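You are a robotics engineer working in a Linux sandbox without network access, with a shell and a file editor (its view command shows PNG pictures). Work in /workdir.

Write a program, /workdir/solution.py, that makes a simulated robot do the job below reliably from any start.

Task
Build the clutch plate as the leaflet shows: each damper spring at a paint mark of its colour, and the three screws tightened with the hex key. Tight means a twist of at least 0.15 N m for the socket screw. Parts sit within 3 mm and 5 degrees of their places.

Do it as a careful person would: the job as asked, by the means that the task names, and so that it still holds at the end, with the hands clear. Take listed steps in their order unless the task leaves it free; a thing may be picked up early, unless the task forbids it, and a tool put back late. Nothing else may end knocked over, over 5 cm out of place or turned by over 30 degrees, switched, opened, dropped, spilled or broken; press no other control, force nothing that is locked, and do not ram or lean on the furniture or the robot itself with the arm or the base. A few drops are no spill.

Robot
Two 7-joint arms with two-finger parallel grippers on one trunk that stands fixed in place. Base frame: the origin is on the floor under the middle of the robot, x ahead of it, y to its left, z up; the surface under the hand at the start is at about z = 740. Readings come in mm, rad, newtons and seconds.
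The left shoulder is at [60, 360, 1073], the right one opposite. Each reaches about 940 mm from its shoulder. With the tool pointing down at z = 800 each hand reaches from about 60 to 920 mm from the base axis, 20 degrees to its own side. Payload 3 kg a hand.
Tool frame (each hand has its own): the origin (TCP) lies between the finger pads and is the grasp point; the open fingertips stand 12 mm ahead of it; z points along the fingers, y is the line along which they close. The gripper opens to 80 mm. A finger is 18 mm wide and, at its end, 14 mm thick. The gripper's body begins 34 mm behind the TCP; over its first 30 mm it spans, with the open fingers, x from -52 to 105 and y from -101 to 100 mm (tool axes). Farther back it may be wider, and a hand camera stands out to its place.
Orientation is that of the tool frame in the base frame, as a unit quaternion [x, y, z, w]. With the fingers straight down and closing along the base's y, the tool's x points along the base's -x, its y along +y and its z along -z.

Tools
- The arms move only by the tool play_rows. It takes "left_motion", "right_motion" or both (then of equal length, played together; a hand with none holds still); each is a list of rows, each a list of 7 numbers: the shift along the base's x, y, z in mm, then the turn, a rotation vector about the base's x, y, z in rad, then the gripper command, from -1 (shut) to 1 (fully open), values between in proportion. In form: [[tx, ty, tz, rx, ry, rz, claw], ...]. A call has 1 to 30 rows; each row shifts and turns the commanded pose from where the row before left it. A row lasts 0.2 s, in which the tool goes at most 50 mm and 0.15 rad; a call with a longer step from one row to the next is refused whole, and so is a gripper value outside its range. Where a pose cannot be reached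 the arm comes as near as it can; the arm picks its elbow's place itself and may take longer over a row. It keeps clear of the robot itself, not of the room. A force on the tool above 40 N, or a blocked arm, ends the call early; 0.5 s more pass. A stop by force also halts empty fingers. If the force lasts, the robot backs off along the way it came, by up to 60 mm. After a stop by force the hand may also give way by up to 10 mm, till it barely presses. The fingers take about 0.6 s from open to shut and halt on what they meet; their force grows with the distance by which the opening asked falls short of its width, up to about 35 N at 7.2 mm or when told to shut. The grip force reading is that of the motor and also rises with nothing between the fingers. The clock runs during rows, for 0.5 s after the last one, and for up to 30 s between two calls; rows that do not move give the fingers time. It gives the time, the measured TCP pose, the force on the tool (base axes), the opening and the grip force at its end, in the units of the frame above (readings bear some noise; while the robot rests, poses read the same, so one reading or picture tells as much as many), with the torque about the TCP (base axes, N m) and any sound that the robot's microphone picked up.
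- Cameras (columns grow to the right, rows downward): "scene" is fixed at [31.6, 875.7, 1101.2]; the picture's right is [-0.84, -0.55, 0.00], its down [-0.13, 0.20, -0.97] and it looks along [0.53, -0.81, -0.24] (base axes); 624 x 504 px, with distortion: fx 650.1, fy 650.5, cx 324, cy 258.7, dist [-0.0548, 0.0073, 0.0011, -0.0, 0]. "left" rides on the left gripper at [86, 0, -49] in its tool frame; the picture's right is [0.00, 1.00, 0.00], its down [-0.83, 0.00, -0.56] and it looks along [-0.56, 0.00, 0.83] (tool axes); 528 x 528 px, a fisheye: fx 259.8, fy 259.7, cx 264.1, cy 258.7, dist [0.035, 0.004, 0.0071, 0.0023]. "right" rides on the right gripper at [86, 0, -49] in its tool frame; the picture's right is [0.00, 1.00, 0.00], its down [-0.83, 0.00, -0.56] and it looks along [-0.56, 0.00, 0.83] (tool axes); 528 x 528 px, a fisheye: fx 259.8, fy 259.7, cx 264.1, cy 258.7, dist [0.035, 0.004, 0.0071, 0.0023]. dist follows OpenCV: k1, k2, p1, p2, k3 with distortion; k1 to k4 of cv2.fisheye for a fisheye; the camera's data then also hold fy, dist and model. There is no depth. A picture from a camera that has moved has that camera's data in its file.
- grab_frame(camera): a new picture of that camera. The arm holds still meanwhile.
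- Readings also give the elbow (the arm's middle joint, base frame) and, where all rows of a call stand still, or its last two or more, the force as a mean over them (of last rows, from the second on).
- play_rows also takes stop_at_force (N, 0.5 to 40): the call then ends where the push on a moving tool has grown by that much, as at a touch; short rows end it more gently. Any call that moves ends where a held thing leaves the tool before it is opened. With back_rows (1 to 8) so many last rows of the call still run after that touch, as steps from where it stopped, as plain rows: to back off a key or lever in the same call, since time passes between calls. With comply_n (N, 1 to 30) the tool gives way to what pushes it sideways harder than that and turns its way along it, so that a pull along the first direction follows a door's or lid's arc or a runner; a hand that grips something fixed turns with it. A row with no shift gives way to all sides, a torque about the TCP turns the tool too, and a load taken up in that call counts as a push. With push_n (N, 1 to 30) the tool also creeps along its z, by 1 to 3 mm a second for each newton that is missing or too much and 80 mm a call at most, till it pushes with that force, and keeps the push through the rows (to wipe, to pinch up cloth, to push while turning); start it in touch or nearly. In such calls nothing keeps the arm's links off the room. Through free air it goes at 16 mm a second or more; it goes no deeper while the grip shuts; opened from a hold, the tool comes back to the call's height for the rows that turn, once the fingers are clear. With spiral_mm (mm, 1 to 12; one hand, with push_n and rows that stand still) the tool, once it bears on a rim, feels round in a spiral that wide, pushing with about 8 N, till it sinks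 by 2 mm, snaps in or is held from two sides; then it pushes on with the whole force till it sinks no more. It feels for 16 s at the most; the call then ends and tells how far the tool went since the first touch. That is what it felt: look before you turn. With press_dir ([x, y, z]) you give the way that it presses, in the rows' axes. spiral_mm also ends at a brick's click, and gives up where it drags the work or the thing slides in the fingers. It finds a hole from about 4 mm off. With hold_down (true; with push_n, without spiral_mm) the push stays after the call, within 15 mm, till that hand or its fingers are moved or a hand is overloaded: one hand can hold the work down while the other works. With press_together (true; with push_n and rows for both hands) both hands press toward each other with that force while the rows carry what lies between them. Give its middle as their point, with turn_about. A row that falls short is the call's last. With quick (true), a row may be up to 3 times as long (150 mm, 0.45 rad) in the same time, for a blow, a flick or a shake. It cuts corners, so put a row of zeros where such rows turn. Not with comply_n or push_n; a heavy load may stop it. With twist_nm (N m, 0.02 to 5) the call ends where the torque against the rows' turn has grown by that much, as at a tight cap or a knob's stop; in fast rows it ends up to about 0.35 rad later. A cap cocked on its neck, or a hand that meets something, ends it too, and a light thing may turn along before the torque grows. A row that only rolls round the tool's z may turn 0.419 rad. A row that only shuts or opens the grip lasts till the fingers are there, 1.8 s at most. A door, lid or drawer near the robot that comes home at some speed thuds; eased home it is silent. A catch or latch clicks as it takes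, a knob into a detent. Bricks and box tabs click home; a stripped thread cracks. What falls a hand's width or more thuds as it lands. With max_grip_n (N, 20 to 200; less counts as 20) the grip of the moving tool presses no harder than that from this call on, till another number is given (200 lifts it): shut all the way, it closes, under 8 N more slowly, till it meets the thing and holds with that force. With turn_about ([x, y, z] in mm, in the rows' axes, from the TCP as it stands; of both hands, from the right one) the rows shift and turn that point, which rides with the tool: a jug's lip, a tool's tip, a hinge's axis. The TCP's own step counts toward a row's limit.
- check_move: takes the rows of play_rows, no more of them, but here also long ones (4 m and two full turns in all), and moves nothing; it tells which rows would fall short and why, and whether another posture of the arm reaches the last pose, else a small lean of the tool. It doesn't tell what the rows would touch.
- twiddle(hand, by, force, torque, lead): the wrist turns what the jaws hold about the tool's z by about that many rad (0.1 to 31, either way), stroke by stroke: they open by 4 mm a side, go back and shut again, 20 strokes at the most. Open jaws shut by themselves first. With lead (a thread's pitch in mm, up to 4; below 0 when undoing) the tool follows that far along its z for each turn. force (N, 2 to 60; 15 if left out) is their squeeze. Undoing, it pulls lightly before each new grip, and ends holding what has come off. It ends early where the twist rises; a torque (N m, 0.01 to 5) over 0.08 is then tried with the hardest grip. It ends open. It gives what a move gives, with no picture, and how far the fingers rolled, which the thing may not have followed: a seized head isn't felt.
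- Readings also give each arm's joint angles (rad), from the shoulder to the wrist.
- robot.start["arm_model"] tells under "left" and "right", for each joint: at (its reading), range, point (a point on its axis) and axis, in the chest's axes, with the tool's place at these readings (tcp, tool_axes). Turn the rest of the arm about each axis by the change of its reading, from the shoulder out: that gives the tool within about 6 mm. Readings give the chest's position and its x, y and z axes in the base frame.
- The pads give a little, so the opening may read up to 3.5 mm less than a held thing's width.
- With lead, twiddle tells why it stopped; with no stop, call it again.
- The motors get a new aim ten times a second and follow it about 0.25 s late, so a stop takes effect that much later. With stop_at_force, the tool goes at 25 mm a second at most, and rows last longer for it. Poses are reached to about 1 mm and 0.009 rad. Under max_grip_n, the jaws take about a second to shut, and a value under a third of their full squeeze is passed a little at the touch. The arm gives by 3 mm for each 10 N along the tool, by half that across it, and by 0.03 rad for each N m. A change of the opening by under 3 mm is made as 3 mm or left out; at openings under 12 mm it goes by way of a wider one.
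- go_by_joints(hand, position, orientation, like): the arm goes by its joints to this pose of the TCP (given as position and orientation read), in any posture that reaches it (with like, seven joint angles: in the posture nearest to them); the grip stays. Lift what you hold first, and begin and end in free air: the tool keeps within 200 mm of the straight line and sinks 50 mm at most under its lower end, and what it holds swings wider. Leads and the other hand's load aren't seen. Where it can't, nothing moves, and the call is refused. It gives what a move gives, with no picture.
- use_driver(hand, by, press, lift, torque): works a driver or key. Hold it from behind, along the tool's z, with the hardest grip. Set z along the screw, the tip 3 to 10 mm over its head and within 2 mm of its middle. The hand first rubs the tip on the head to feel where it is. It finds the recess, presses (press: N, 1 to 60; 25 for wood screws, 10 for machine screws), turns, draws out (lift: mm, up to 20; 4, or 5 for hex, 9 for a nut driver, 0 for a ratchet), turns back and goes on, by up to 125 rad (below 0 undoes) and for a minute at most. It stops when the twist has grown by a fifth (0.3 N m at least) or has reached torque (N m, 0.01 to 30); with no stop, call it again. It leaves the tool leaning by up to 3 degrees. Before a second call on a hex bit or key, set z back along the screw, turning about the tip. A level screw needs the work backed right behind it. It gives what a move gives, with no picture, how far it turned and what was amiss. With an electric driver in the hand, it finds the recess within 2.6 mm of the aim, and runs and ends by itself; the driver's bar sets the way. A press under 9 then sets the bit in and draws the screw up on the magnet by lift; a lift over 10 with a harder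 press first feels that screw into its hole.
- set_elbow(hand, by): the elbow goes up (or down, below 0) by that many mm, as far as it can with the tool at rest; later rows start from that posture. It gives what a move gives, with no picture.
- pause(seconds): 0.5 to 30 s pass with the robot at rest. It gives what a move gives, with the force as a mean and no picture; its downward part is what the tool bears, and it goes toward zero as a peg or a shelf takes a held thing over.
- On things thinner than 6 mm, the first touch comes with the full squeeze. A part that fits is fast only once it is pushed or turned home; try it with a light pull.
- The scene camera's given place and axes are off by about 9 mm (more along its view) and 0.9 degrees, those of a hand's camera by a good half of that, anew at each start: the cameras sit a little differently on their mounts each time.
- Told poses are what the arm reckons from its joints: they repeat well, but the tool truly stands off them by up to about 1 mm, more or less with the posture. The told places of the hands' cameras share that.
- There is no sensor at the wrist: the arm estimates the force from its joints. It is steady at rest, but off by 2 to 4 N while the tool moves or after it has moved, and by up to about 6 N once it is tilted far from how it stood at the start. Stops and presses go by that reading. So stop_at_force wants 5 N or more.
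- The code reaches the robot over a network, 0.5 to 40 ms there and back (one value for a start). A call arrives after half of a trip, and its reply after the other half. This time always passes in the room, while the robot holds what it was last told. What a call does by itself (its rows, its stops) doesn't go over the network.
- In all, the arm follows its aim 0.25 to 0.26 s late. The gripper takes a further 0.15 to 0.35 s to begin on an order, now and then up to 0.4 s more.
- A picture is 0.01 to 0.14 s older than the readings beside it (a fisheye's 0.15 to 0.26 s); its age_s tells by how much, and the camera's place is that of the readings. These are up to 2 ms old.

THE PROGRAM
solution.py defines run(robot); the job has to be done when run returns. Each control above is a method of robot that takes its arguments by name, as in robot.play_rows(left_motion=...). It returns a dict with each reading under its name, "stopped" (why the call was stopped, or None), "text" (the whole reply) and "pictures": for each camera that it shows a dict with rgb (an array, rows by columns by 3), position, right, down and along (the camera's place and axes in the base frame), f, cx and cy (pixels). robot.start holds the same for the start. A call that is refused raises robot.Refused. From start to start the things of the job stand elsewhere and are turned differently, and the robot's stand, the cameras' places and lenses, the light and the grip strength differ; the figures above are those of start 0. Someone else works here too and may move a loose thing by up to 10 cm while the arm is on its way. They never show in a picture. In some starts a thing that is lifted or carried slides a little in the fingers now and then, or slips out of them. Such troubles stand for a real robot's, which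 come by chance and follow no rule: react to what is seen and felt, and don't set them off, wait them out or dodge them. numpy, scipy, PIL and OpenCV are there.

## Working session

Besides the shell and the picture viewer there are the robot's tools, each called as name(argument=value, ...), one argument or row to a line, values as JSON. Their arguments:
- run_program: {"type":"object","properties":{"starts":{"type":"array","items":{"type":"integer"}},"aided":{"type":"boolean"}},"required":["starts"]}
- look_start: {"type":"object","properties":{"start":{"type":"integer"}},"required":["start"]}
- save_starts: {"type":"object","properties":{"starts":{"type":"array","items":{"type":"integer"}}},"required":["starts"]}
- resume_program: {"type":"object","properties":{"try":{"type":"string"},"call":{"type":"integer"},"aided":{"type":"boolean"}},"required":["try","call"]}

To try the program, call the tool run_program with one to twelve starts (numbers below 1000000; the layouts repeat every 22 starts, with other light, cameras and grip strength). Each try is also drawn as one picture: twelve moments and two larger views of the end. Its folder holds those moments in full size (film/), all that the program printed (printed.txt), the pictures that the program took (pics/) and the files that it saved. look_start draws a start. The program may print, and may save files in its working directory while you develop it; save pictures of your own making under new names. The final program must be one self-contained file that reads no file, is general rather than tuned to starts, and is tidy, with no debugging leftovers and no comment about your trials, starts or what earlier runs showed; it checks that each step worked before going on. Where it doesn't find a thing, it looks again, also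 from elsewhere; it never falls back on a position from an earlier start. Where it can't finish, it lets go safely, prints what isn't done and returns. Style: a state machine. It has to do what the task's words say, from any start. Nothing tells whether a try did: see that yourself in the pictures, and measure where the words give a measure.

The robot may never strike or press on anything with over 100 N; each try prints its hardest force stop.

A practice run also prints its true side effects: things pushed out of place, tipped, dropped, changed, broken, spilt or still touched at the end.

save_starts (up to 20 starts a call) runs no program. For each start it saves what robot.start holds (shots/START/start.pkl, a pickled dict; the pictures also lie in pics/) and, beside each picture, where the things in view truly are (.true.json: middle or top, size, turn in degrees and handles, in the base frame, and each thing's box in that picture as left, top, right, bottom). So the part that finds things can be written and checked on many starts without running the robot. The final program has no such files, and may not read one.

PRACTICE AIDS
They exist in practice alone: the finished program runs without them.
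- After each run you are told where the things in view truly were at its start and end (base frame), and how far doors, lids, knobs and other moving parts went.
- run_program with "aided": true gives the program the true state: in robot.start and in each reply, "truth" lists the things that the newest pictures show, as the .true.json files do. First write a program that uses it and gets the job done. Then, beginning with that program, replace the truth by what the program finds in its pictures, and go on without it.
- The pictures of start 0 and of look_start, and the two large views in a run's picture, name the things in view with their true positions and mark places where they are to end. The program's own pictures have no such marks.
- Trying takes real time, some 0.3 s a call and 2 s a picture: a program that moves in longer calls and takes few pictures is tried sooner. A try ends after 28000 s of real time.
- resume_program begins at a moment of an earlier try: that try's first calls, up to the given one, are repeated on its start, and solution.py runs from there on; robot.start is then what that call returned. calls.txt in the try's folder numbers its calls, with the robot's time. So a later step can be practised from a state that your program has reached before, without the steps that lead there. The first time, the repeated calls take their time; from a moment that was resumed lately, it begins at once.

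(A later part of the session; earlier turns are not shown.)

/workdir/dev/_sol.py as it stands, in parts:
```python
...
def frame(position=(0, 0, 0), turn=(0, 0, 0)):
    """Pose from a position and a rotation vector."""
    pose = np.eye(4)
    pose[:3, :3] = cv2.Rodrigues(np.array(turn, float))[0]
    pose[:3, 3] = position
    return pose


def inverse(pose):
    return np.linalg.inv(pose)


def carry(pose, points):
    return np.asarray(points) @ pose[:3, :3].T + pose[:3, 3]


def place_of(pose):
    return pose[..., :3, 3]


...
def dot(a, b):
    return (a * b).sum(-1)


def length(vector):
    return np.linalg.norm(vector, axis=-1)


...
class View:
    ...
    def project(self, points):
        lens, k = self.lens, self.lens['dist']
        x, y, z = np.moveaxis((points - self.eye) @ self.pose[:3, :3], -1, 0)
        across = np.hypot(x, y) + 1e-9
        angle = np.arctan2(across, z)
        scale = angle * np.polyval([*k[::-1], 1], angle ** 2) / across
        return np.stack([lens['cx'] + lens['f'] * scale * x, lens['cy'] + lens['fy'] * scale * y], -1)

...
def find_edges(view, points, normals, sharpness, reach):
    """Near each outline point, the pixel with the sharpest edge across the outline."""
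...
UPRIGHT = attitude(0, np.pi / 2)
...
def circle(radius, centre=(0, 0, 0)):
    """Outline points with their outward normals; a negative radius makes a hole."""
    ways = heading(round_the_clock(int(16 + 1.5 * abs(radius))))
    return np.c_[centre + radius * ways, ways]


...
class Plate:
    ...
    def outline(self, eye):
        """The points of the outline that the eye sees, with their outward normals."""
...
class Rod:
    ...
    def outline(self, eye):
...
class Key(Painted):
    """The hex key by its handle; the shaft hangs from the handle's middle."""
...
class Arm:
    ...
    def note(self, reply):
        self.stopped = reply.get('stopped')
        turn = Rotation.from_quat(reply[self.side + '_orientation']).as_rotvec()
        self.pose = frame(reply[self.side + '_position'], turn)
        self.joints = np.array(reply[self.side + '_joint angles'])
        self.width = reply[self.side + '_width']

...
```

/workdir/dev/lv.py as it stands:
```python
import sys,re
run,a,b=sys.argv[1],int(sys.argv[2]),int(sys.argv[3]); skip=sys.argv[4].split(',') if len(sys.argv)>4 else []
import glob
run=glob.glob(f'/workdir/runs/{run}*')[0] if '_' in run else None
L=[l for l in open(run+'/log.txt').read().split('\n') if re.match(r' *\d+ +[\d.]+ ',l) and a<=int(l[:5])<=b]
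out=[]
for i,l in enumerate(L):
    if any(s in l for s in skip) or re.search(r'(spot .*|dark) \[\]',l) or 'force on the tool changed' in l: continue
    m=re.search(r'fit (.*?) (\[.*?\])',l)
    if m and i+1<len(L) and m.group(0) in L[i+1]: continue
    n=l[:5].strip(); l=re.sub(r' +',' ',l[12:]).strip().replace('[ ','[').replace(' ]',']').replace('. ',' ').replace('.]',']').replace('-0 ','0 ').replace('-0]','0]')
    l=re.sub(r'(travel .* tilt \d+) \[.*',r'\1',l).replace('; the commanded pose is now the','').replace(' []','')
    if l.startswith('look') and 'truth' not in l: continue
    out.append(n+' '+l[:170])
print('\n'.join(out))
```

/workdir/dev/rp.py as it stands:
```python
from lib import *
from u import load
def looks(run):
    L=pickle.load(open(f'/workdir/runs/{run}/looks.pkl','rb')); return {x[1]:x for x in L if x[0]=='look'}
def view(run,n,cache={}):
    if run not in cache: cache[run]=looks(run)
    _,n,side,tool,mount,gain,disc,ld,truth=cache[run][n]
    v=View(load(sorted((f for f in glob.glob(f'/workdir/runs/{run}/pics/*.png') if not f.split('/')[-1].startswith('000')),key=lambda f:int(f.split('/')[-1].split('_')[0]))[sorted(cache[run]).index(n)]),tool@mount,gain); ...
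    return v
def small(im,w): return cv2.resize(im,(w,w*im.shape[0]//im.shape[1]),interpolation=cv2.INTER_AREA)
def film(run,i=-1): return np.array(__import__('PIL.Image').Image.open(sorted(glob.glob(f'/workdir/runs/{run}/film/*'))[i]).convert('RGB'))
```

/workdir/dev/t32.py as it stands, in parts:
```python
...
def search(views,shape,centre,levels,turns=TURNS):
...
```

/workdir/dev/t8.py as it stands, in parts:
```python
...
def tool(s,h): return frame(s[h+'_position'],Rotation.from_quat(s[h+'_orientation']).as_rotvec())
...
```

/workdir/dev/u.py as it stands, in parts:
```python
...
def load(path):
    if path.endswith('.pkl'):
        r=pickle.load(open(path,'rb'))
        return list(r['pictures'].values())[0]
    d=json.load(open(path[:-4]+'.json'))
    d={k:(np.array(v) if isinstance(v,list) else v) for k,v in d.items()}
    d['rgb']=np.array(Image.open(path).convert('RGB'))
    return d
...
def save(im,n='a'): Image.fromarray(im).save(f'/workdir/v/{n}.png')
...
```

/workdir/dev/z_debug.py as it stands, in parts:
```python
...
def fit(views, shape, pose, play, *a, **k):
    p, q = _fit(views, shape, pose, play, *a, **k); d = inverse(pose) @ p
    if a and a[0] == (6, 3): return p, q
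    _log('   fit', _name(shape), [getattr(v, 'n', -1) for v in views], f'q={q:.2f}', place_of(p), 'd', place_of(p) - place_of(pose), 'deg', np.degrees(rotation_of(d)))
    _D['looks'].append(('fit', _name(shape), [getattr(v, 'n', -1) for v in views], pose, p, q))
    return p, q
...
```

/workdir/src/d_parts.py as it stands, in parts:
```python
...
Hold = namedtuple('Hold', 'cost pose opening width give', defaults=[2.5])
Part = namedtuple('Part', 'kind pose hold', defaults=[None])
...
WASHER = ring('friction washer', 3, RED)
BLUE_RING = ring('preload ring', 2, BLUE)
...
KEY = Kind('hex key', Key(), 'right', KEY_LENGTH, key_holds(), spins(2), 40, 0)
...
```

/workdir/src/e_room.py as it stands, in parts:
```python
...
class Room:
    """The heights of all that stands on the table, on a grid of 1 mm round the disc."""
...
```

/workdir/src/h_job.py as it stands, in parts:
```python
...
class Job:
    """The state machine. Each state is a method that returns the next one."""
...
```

View /workdir/v/a.png

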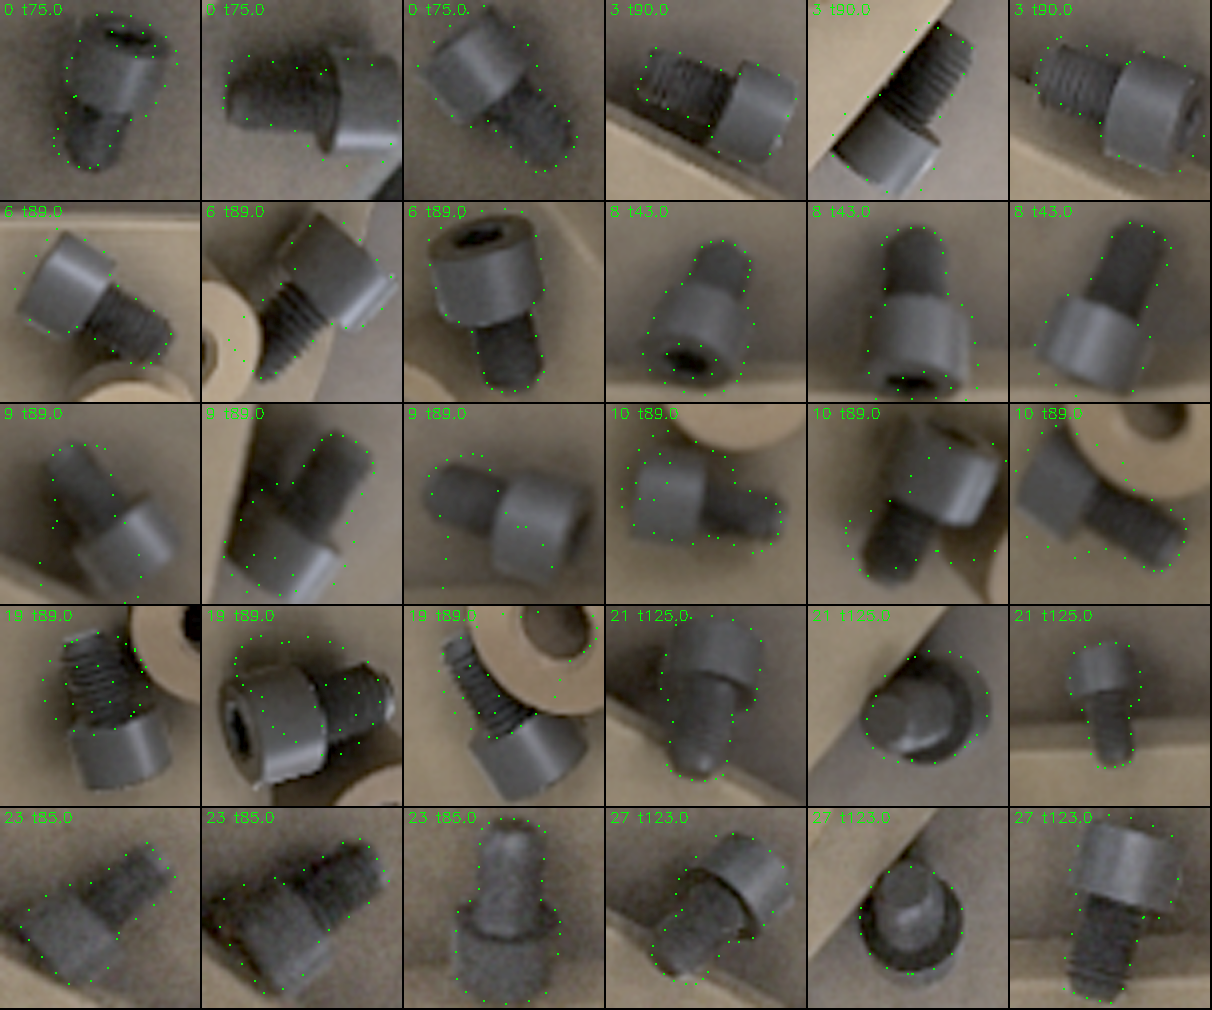

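```bash
cd /workdir/dev && cat lib.py | head -40; cat > st.py <<'E'
from rp import *
def job_at(run,call):
    d=pickle.load(open(f'/workdir/runs/{run}/states.pkl','rb'))
    class R: start=d['start']; Refused=KeyError
    j=Job(R); s=d[max(k for k in d if k!='start' and k<=call)]
    K={v.name:v for v in list(globals().values()) if isinstance(v,Kind)}; P=lambda L:[Part(K[n],p,w and Hold(*w)) for n,p,w in L]
    j.room=Room(s['room'][0]); j.room.built,j.room.loose=P(s['room'][1]),P(s['room'][2]); j.todo=P(s['todo']); j.parked=s['parked']; j.arm=j.arms[s['side']]
    vars(j).update(s['extra'])
    for k,a in j.arms.items():
        a.mount,a.gain,a.disc,a.opening,a.goal,l=s['arms'][k]; a.load=l and P(l)[0]; a.room=j.room; a.note(s['reply'])
    return j
def crop(v,point,half,size=400,parts=()):
    c=v.project(np.array(point,float)); im=np.clip(v.lens['rgb'],0,255).astype(np.uint8); k=size/(2*half)
    M=np.array([[k,0,size/2-k*c[0]],[0,k,size/2-k*c[1]]]); o=cv2.warpAffine(im,M,(size,size),flags=cv2.INTER_CUBIC)
    for shape,pose in parts:
        pts,_=shape.outline(carry(inverse(pose),v.eye))
        for p in v.project(carry(pose,pts)): cv2.circle(o,tuple((k*(p-c)+size/2).round().astype(int)),1,(0,255,0),-1)
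    return o
def show(ims,cols=3,name='a'):
    ims=list(ims); ims+=[0*ims[0]]*(-len(ims)%cols)
    __import__('PIL.Image').Image.fromarray(np.vstack([np.hstack(ims[i:i+cols]) for i in range(0,len(ims),cols)])).save(f'/workdir/v/{name}.png')
E
python3 - <<'E'
from st import *
run='016_start63'; V=[view(run,n) for n in (436,439,444)]
print([t for t in V[0].truth if 'washer' in t['name']])
show([crop(v,(557,-61,789),110,400,[(WASHER.shape,frame((555.9,-62,791.9)))]) for v in V])
E
```

```text
import sys,pickle,glob,json,time
src=''.join(open(f).read() for f in sorted(glob.glob('/workdir/src/[a-z]_*.py')))
if open('/workdir/dev/_sol.py').read()!=src: open('/workdir/dev/_sol.py','w').write(src)
from _sol import *
import _sol as S
from u import save,tile,label,gam,up
np.set_printoptions(precision=2,suppress=True,linewidth=200)
def rec(path):
    r=pickle.load(open(f'/workdir/runs/{path}.pkl','rb')); h=list(r['pictures'])[0]; s=r['state']
    return r['pictures'][h],(frame(s[h+'_position'],Rotation.from_quat(s[h+'_orientation']).as_rotvec()) if h!='scene' else None),r
def overlay(view,sets,centre=None,half=100,f=3,g=0.7):
    if centre is None: x0=y0=0; im=view.rgb
    else:
        u,v=np.round(view.project(np.array(centre,float))).astype(int); x0,y0=u-half,v-half
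        im=np.pad(view.rgb,((300,300),(300,300),(0,0)))[y0+300:y0+300+2*half,x0+300:x0+300+2*half]
    im=gam(up(np.clip(im,0,255).astype(np.uint8),f),g)
    for pts,col in zip(sets,[(0,255,0),(255,0,255),(0,255,255),(255,255,255)]*9):
        for q in (view.project(pts)-[x0,y0]+0.5)*f-0.5:
            x,y=np.round(q).astype(int)
            if 0<=x<im.shape[1]-1 and 0<=y<im.shape[0]-1: im[y:y+2,x:x+2]=col
    return im
def outl(view,shape,pose): return carry(pose,shape.outline(carry(inverse(pose),view.eye))[0])
[{'name': 'friction washer', 'centre': [547.0, 20.0, 779.0], 'size': [59.0, 58.0, 3.0], 'yaw': 20.0, 'tilt': 0, 'foot_top_z': [778.0, 781.0]}, {'name': 'friction washer', 'centre': [557.0, -61.0, 789.0], 'size': [59.0, 58.0, 3.0], 'yaw': 112.0, 'tilt': 14, 'foot_top_z': [778.0, 801.0]}]
```

View /workdir/v/a.png

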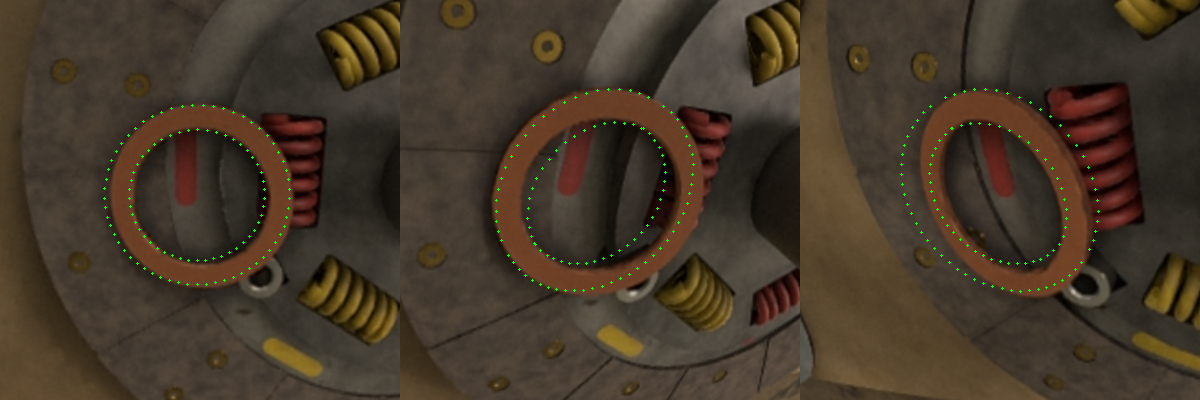

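```bash
cd /workdir/dev && cat > t37.py <<'E'
from st import *
ims=[]
for s in (45,47,49,52,63):
    run=f'016_start{s}'; L=pickle.load(open(f'/workdir/runs/{run}/looks.pkl','rb')); seen=set()
    for x in L:
        if x[0]=='fit' and x[1] in('friction washer','preload ring') and len(x[2])==2 and tuple(x[2]) not in seen:
            seen.add(tuple(x[2])); kind=WASHER if 'washer' in x[1] else BLUE_RING; V=[view(run,n) for n in x[2]]
            pose=frame((*x[4][:2,3],760.3+kind.rest)); pose,q=fit(V,kind.shape,pose,[2,2,0,0,0,0]); out=f'{s} {x[2]} {kind.name[:4]} q{q:.2f}'
            for v in V:
                eye=carry(inverse(pose),v.eye); pts,nor=kind.shape.outline(eye)
                e,w,wt=find_edges(v,carry(pose,pts),nor,kind.shape.sharpness,4); gap=dot(e-v.project(carry(pose,pts)),w)*length(eye)/260
                outer=length(pts[:,:2])>25; low=pts[:,2]<0
                out+=' |'+' '.join(f'{np.median(gap[m&(wt>.3)]):5.1f}({np.mean(wt[m]>.3):.1f})' for m in (outer&~low,outer&low,~outer&~low,~outer&low))
            print(out)
            if len(ims)<6 and s in(45,52): ims+=[crop(v,place_of(pose),h,300,[(kind.shape,pose)]) for v,h in zip(V,(70,90))]
show(ims+ims[:0],4)
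E
python3 t37.py
```

```text
45 [32, 37] fric q0.29 |  0.4(0.8)  -0.1(1.0)  -0.2(0.8)  -0.9(0.4) |  0.6(0.8)  -0.2(0.4)  -0.4(0.9)  -2.4(0.5)
45 [282, 288] fric q0.31 |  0.4(0.9)   0.1(1.0)  -0.3(1.0)  -0.9(0.4) |  0.3(0.8)  -0.0(0.7)  -0.6(0.6)  -2.4(0.5)
45 [334, 340] prel q0.39 |  0.2(0.8)   0.9(0.8)  -0.9(0.1)  -0.5(0.7) |  0.2(0.9)   0.1(0.8)  -0.8(0.5)  -0.8(0.4)
47 [32, 37] fric q0.28 |  0.3(0.8)   nan(nan)  -0.2(0.6)  -1.4(0.4) |  0.7(0.6)  -0.3(0.6)  -0.1(0.8)  -2.1(0.6)
47 [290, 296] fric q0.29 |  0.3(0.7)  -0.1(1.0)  -0.0(1.0)  -1.3(0.4) |  0.2(0.7)  -0.1(0.6)  -0.8(0.5)  -1.6(0.2)
47 [325, 330] prel q0.29 |  0.2(0.7)   0.3(1.0)  -0.3(0.8)  -0.7(0.8) |  0.3(0.9)  -0.1(0.7)  -0.5(0.7)  -1.2(0.3)
49 [32, 36] fric q0.27 |  0.3(0.7)   nan(nan)  -0.1(0.6)  -0.7(0.5) |  0.6(0.6)  -0.0(0.7)  -0.2(0.9)  -2.4(0.4)
49 [273, 279] fric q0.30 |  0.4(0.6)  -0.1(0.5)  -0.1(0.8)  -1.1(0.6) |  0.3(0.7)  -0.1(0.7)  -0.3(0.5)  -2.3(0.3)
49 [320, 326] prel q0.33 |  0.3(0.9)   0.4(0.9)  -0.2(1.0)  -0.6(0.5) |  0.1(0.7)  -0.2(0.6)  -0.4(0.6)  -0.3(0.3)
52 [32, 37] fric q0.29 |  0.3(0.7)  -0.2(1.0)  -0.2(0.8)  -0.9(0.5) |  0.2(0.8)   0.0(0.7)  -0.9(0.6)  -2.0(0.6)
52 [343, 349] prel q0.37 |  0.3(0.8)   0.0(1.0)  -0.2(0.9)  -0.7(0.7) |  0.1(0.9)  -0.1(0.9)  -0.5(0.5)  -0.7(0.4)
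63 [32, 37] fric q0.26 |  0.2(0.7)   nan(nan)  -0.4(0.7)  -0.9(0.5) |  0.6(0.7)  -0.2(0.9)  -0.4(0.9)  -2.2(0.2)
63 [415, 420] fric q0.30 |  0.4(0.8)  -0.1(1.0)  -0.0(0.8)  -0.7(0.4) |  0.2(0.8)  -0.0(0.5)  -1.0(0.7)  -1.3(0.2)
numpy/_core/fromnumeric.py:3860: RuntimeWarning: Mean of empty slice.
  return _methods._mean(a, axis=axis, dtype=dtype,
numpy/_core/_methods.py:144: RuntimeWarning: invalid value encountered in scalar divide
  ret = ret.dtype.type(ret / rcount)
```

View /workdir/v/a.png

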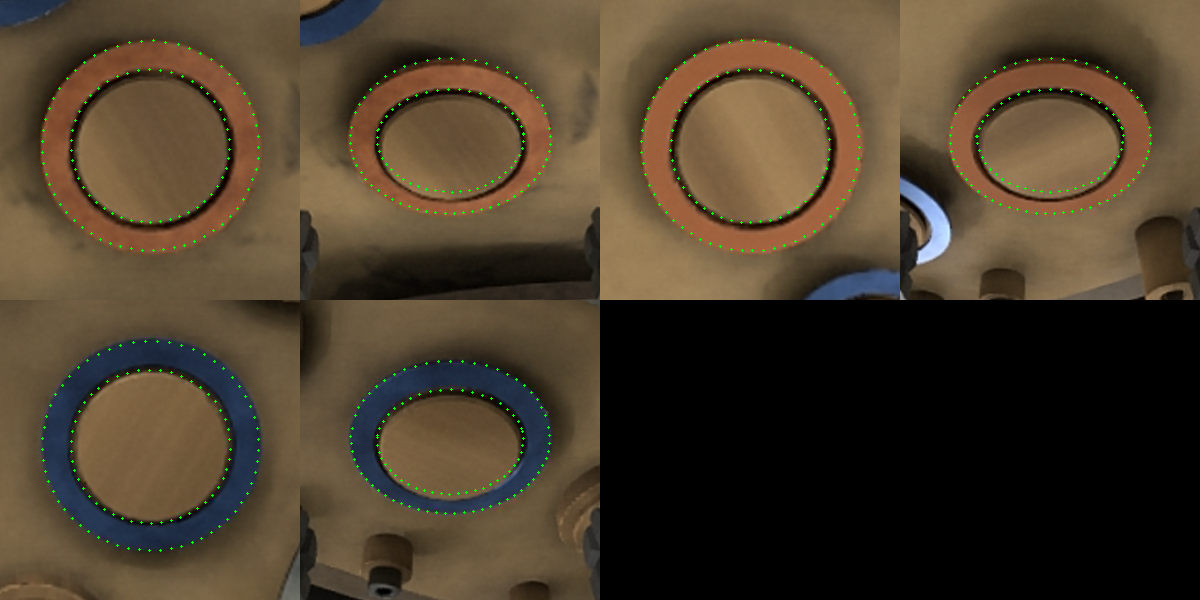

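```bash
cd /workdir && python3 - <<'E'
import re,glob,collections
D=collections.defaultdict(list)
for f in sorted(glob.glob('runs/016*/log.txt')):
    st=None
    for l in open(f):
        m=re.search(r'STATE (\w+) (.*) \d+$',l.rstrip())
        if m: st,kind=m.groups(); continue
        if st=='check' and ' feel ' in l: D[kind.split()[-1]+' pat'].append(re.search(r'off \[(.*?)\]',l).group(1).split()[-1])
        if st=='check' and ' fit ' in l and 'MARKS' not in l:
            D[kind.split()[-1]+' q'].append(re.search(r'q=(\S+)',l).group(1)[1:])
            if kind in('hub','cover'): D[kind+' d'].append(re.sub(' +',' ',l.split(' d ')[1].strip()))
        if st=='place' and kind=='screw' and ' feel ' in l: D['screw left'].append(re.search(r'off \[(.*?)\]',l).group(1).split()[-1])
        if st=='run_down' and 'SCREW_HEAD' in l: D['head'].append(re.search(r'q=(\S+)',l).group(1)[1:]+re.sub(' +',' ',re.search(r' d (\[.*?\])',l).group(1)[:11]))
for k,v in D.items(): print(k,' '.join(v))
E
python3 dev/lv.py 016_start52 680 709 "spot" | cut -c1-170
```

```text
washer pat 6.1 6. 6. 6. 5.9 5.8 6. 6.1 6. 5.8
washer q .46 .34 .46 .33 .45 .35 .48 .42 .50 .43
hub q .66 .63 .70 .69 .65
hub d [0.4 0.2 0.3] deg [ 0.1 -0.1 0.3] [0.4 0.3 0.2] deg [-0.2 0.1 -0.1] [0.1 0.3 0.3] deg [-0.1 -0.2 -0. ] [0.3 0.5 0.1] deg [-0.1 -0.1 -0. ] [ 0.4 0.4 -0.2] deg [-0.1 -0. 0.1]
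spring pat 6.2 6.4 6.4 6.2 6.3 6.7 6. 6. 6.1 6. 6. 6.3 5.6 5.8 5.9 5.8 5.6 5.6 6.2 6.3 6.1 6.1 6.5 6.1 5.7 5.8 5.4 5.7 5.6 5.6
spring q .94 .79 .78 .74 .93 .71 .84 .88 .79 .90 .85 .79 .87 .74 .84 .76 .87 .76 .90 .69 .75 .78 .82 .71 .78 .72 .88 .81 .85 .84
ring pat 5.4 5.3 5.4 5.4
ring q .42 .41 .39 .38
cover q .77 .70 .70 .72
cover d [0.2 0.8 0.4] deg [0.1 0.1 0.2] [ 0.2 -0.1 0.4] deg [ 0. -0. 0.] [-1.6 1.1 0.5] deg [ 0.1 0.2 -0.4] [0.7 0.8 0.6] deg [-0. -0. 0.6]
screw left 1. 4.5 3.6 6.8 3.7 3.3 3.5 3.6 3.5 3.4 3.2 3.2 3.2 3.2 3. 3.2 3.1 6.5 7. 4.2 4.8 4.3 4.6 3.9 4.1 4.5 4.1 4.3 3.8 3.7 3.9 3.6 1. 6.8 0.7 3.8 4.1 3.7 6.5 1. 6.2 1.4 6.6 0.7 6.6 0.8 1.2 3.5 1.1 6.3 0.4
head .74[-0.1 -0.  .82[0.1 0.3 0. .72[-0.2 0.2  .92[-0. -0.6  .70[-0.1 -0.4  .88[ 0.2 -0.2  .78[-0.4 -0.1  .64[ 0.3 -0.4  .38[0.1 0.2 0. .78[0.1 0.2 0. .60[-0.2 -0.4  .72[ 0. -0.3  .74[0.1 0.1 0. .82[0.1 0.3 0. .82[ 0.2 -0.1  .80[0. 0.1 0. .86[-0.1 -0.3  .72[ 0.3 -0.7  .72[-0.1 -0.3 
680 turn -4.5 off [-0.3 0.2 -1.2] z 809.6 F [1.0, -1.1, 1.0] M [-0.03, 0.14, -0.25] w 19.5 q7 1.876
681 grip left 0 -> 12.0
682 turn 4.5 off [-0.4 0.1 -1.1] z 808.8 F [-2.8, 2.2, 3.1] M [-0.07, 0.21, -0.29] w 11.7 q7 -2.079
683 feel [427.6 19.5 815.9] off [-0.4 0.1 -7.1] F [-0.6, 0.2, 0.4] w 11.7
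684 grip left 20 -> 19.8
687 fit SCREW_HEAD [687] q=0.72 [427.5 19.2 794.9] d [-0.1 -0.3 0] deg [0 0 0]
687 STATE next_step hex key 1
687 STATE find hex key 1
688 travel left [430 480 1030] yaw 0 tilt 0
689 travel right [381.6 -287.7 957.5] yaw 60 tilt 0
691 fit hex key [691] q=0.79 [353.4 -330.8 860.3] d [0.2 -0.8 0] deg [0 0 -1.6]
691 aim hex key [353.4 -330.8 860.3] axis [90.1 0] cost 5.5 hold 3 0.7 slant 10 truth
691 STATE pick hex key 1
692 grip right 34 -> 33.8
694 travel right [353.4 -330.8 892.3] yaw 90 tilt 10
696 fit hex key [691, 696] q=0.72 [353.3 -330.9 860.4] d [0 -0.3 -0.3] deg [0 0 0]
696 fit hex key [696] q=0.77 [353.2 -330.9 859.9] d [-0.1 -0.1 -0.5] deg [0 0 0]
696 aim hex key [353.3 -330.9 860.4] axis [89.9 0] cost 5.4 hold 3 0.7 slant 10 truth
696 grip right 34 -> 33.8
698 feel [353.3 -330.9 860.4] off [0.5 0 0.3] F [-0.4, 0.3, -1.2] w 33.8
699 grip right 0 -> 14.8
702 look right [353.3 -330.9 905.2] w 14.8 truth-load [-0.3 0.9 -49.9] y-90.0 t0
702 fit hex key [702] q=0.58 [352.8 -327 903.2] d [-0.5 3.8 -1.7] deg [-0.1 0.2 0.2]
702 STATE tighten hex key 1
704 look right [353.3 -330.9 905.2] w 14.8 truth-load [-0.3 0.9 -49.9] y-90.0 t0
704 fit shape [704] q=0.58 [353.3 -330.9 904.9] d [0 0 0] deg [0 -1.2 -0.2]
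707 travel right [532.4 80.9 921.2] yaw -160 tilt 10
709 look right [532.7 80.6 921.5] w 14.8 truth-load [-0.7 0.5 -50.2] y20.0 t1
709 fit shape [709] q=0.53 [532.7 80.5 921.2] d [0 0 0] deg [0 1.6 0]
709 fit screw [709] q=0.71 [531.7 80.1 794.9] d [-0.8 -0.8 0] deg [0 0 0]
```

```bash
cd /workdir/dev && python3 - <<'E'
from st import *
ims=[]
for run in ('016_start52','016_start47','016_start49'):
    L=looks(run); ns=sorted(L)[-2:]
    for n in ns:
        v=view(run,n); key=v.tool@v.load[1]; tip=carry(key,-108*Z)
        ims.append(gam(crop(v,tip,30,300,[]),0.7))
v=view('016_start52',709)
ims.append(cv2.resize(gam(np.uint8(v.lens['rgb']),0.7),(300,300),interpolation=cv2.INTER_AREA))
key=v.tool@v.load[1]
ims.append(gam(crop(v,carry(key,-50*Z),110,300,[(Key.shaft,key@UPRIGHT),(KEY.shape,key)]),0.7))
show(ims,4)
E
```

```text
(no output)
```

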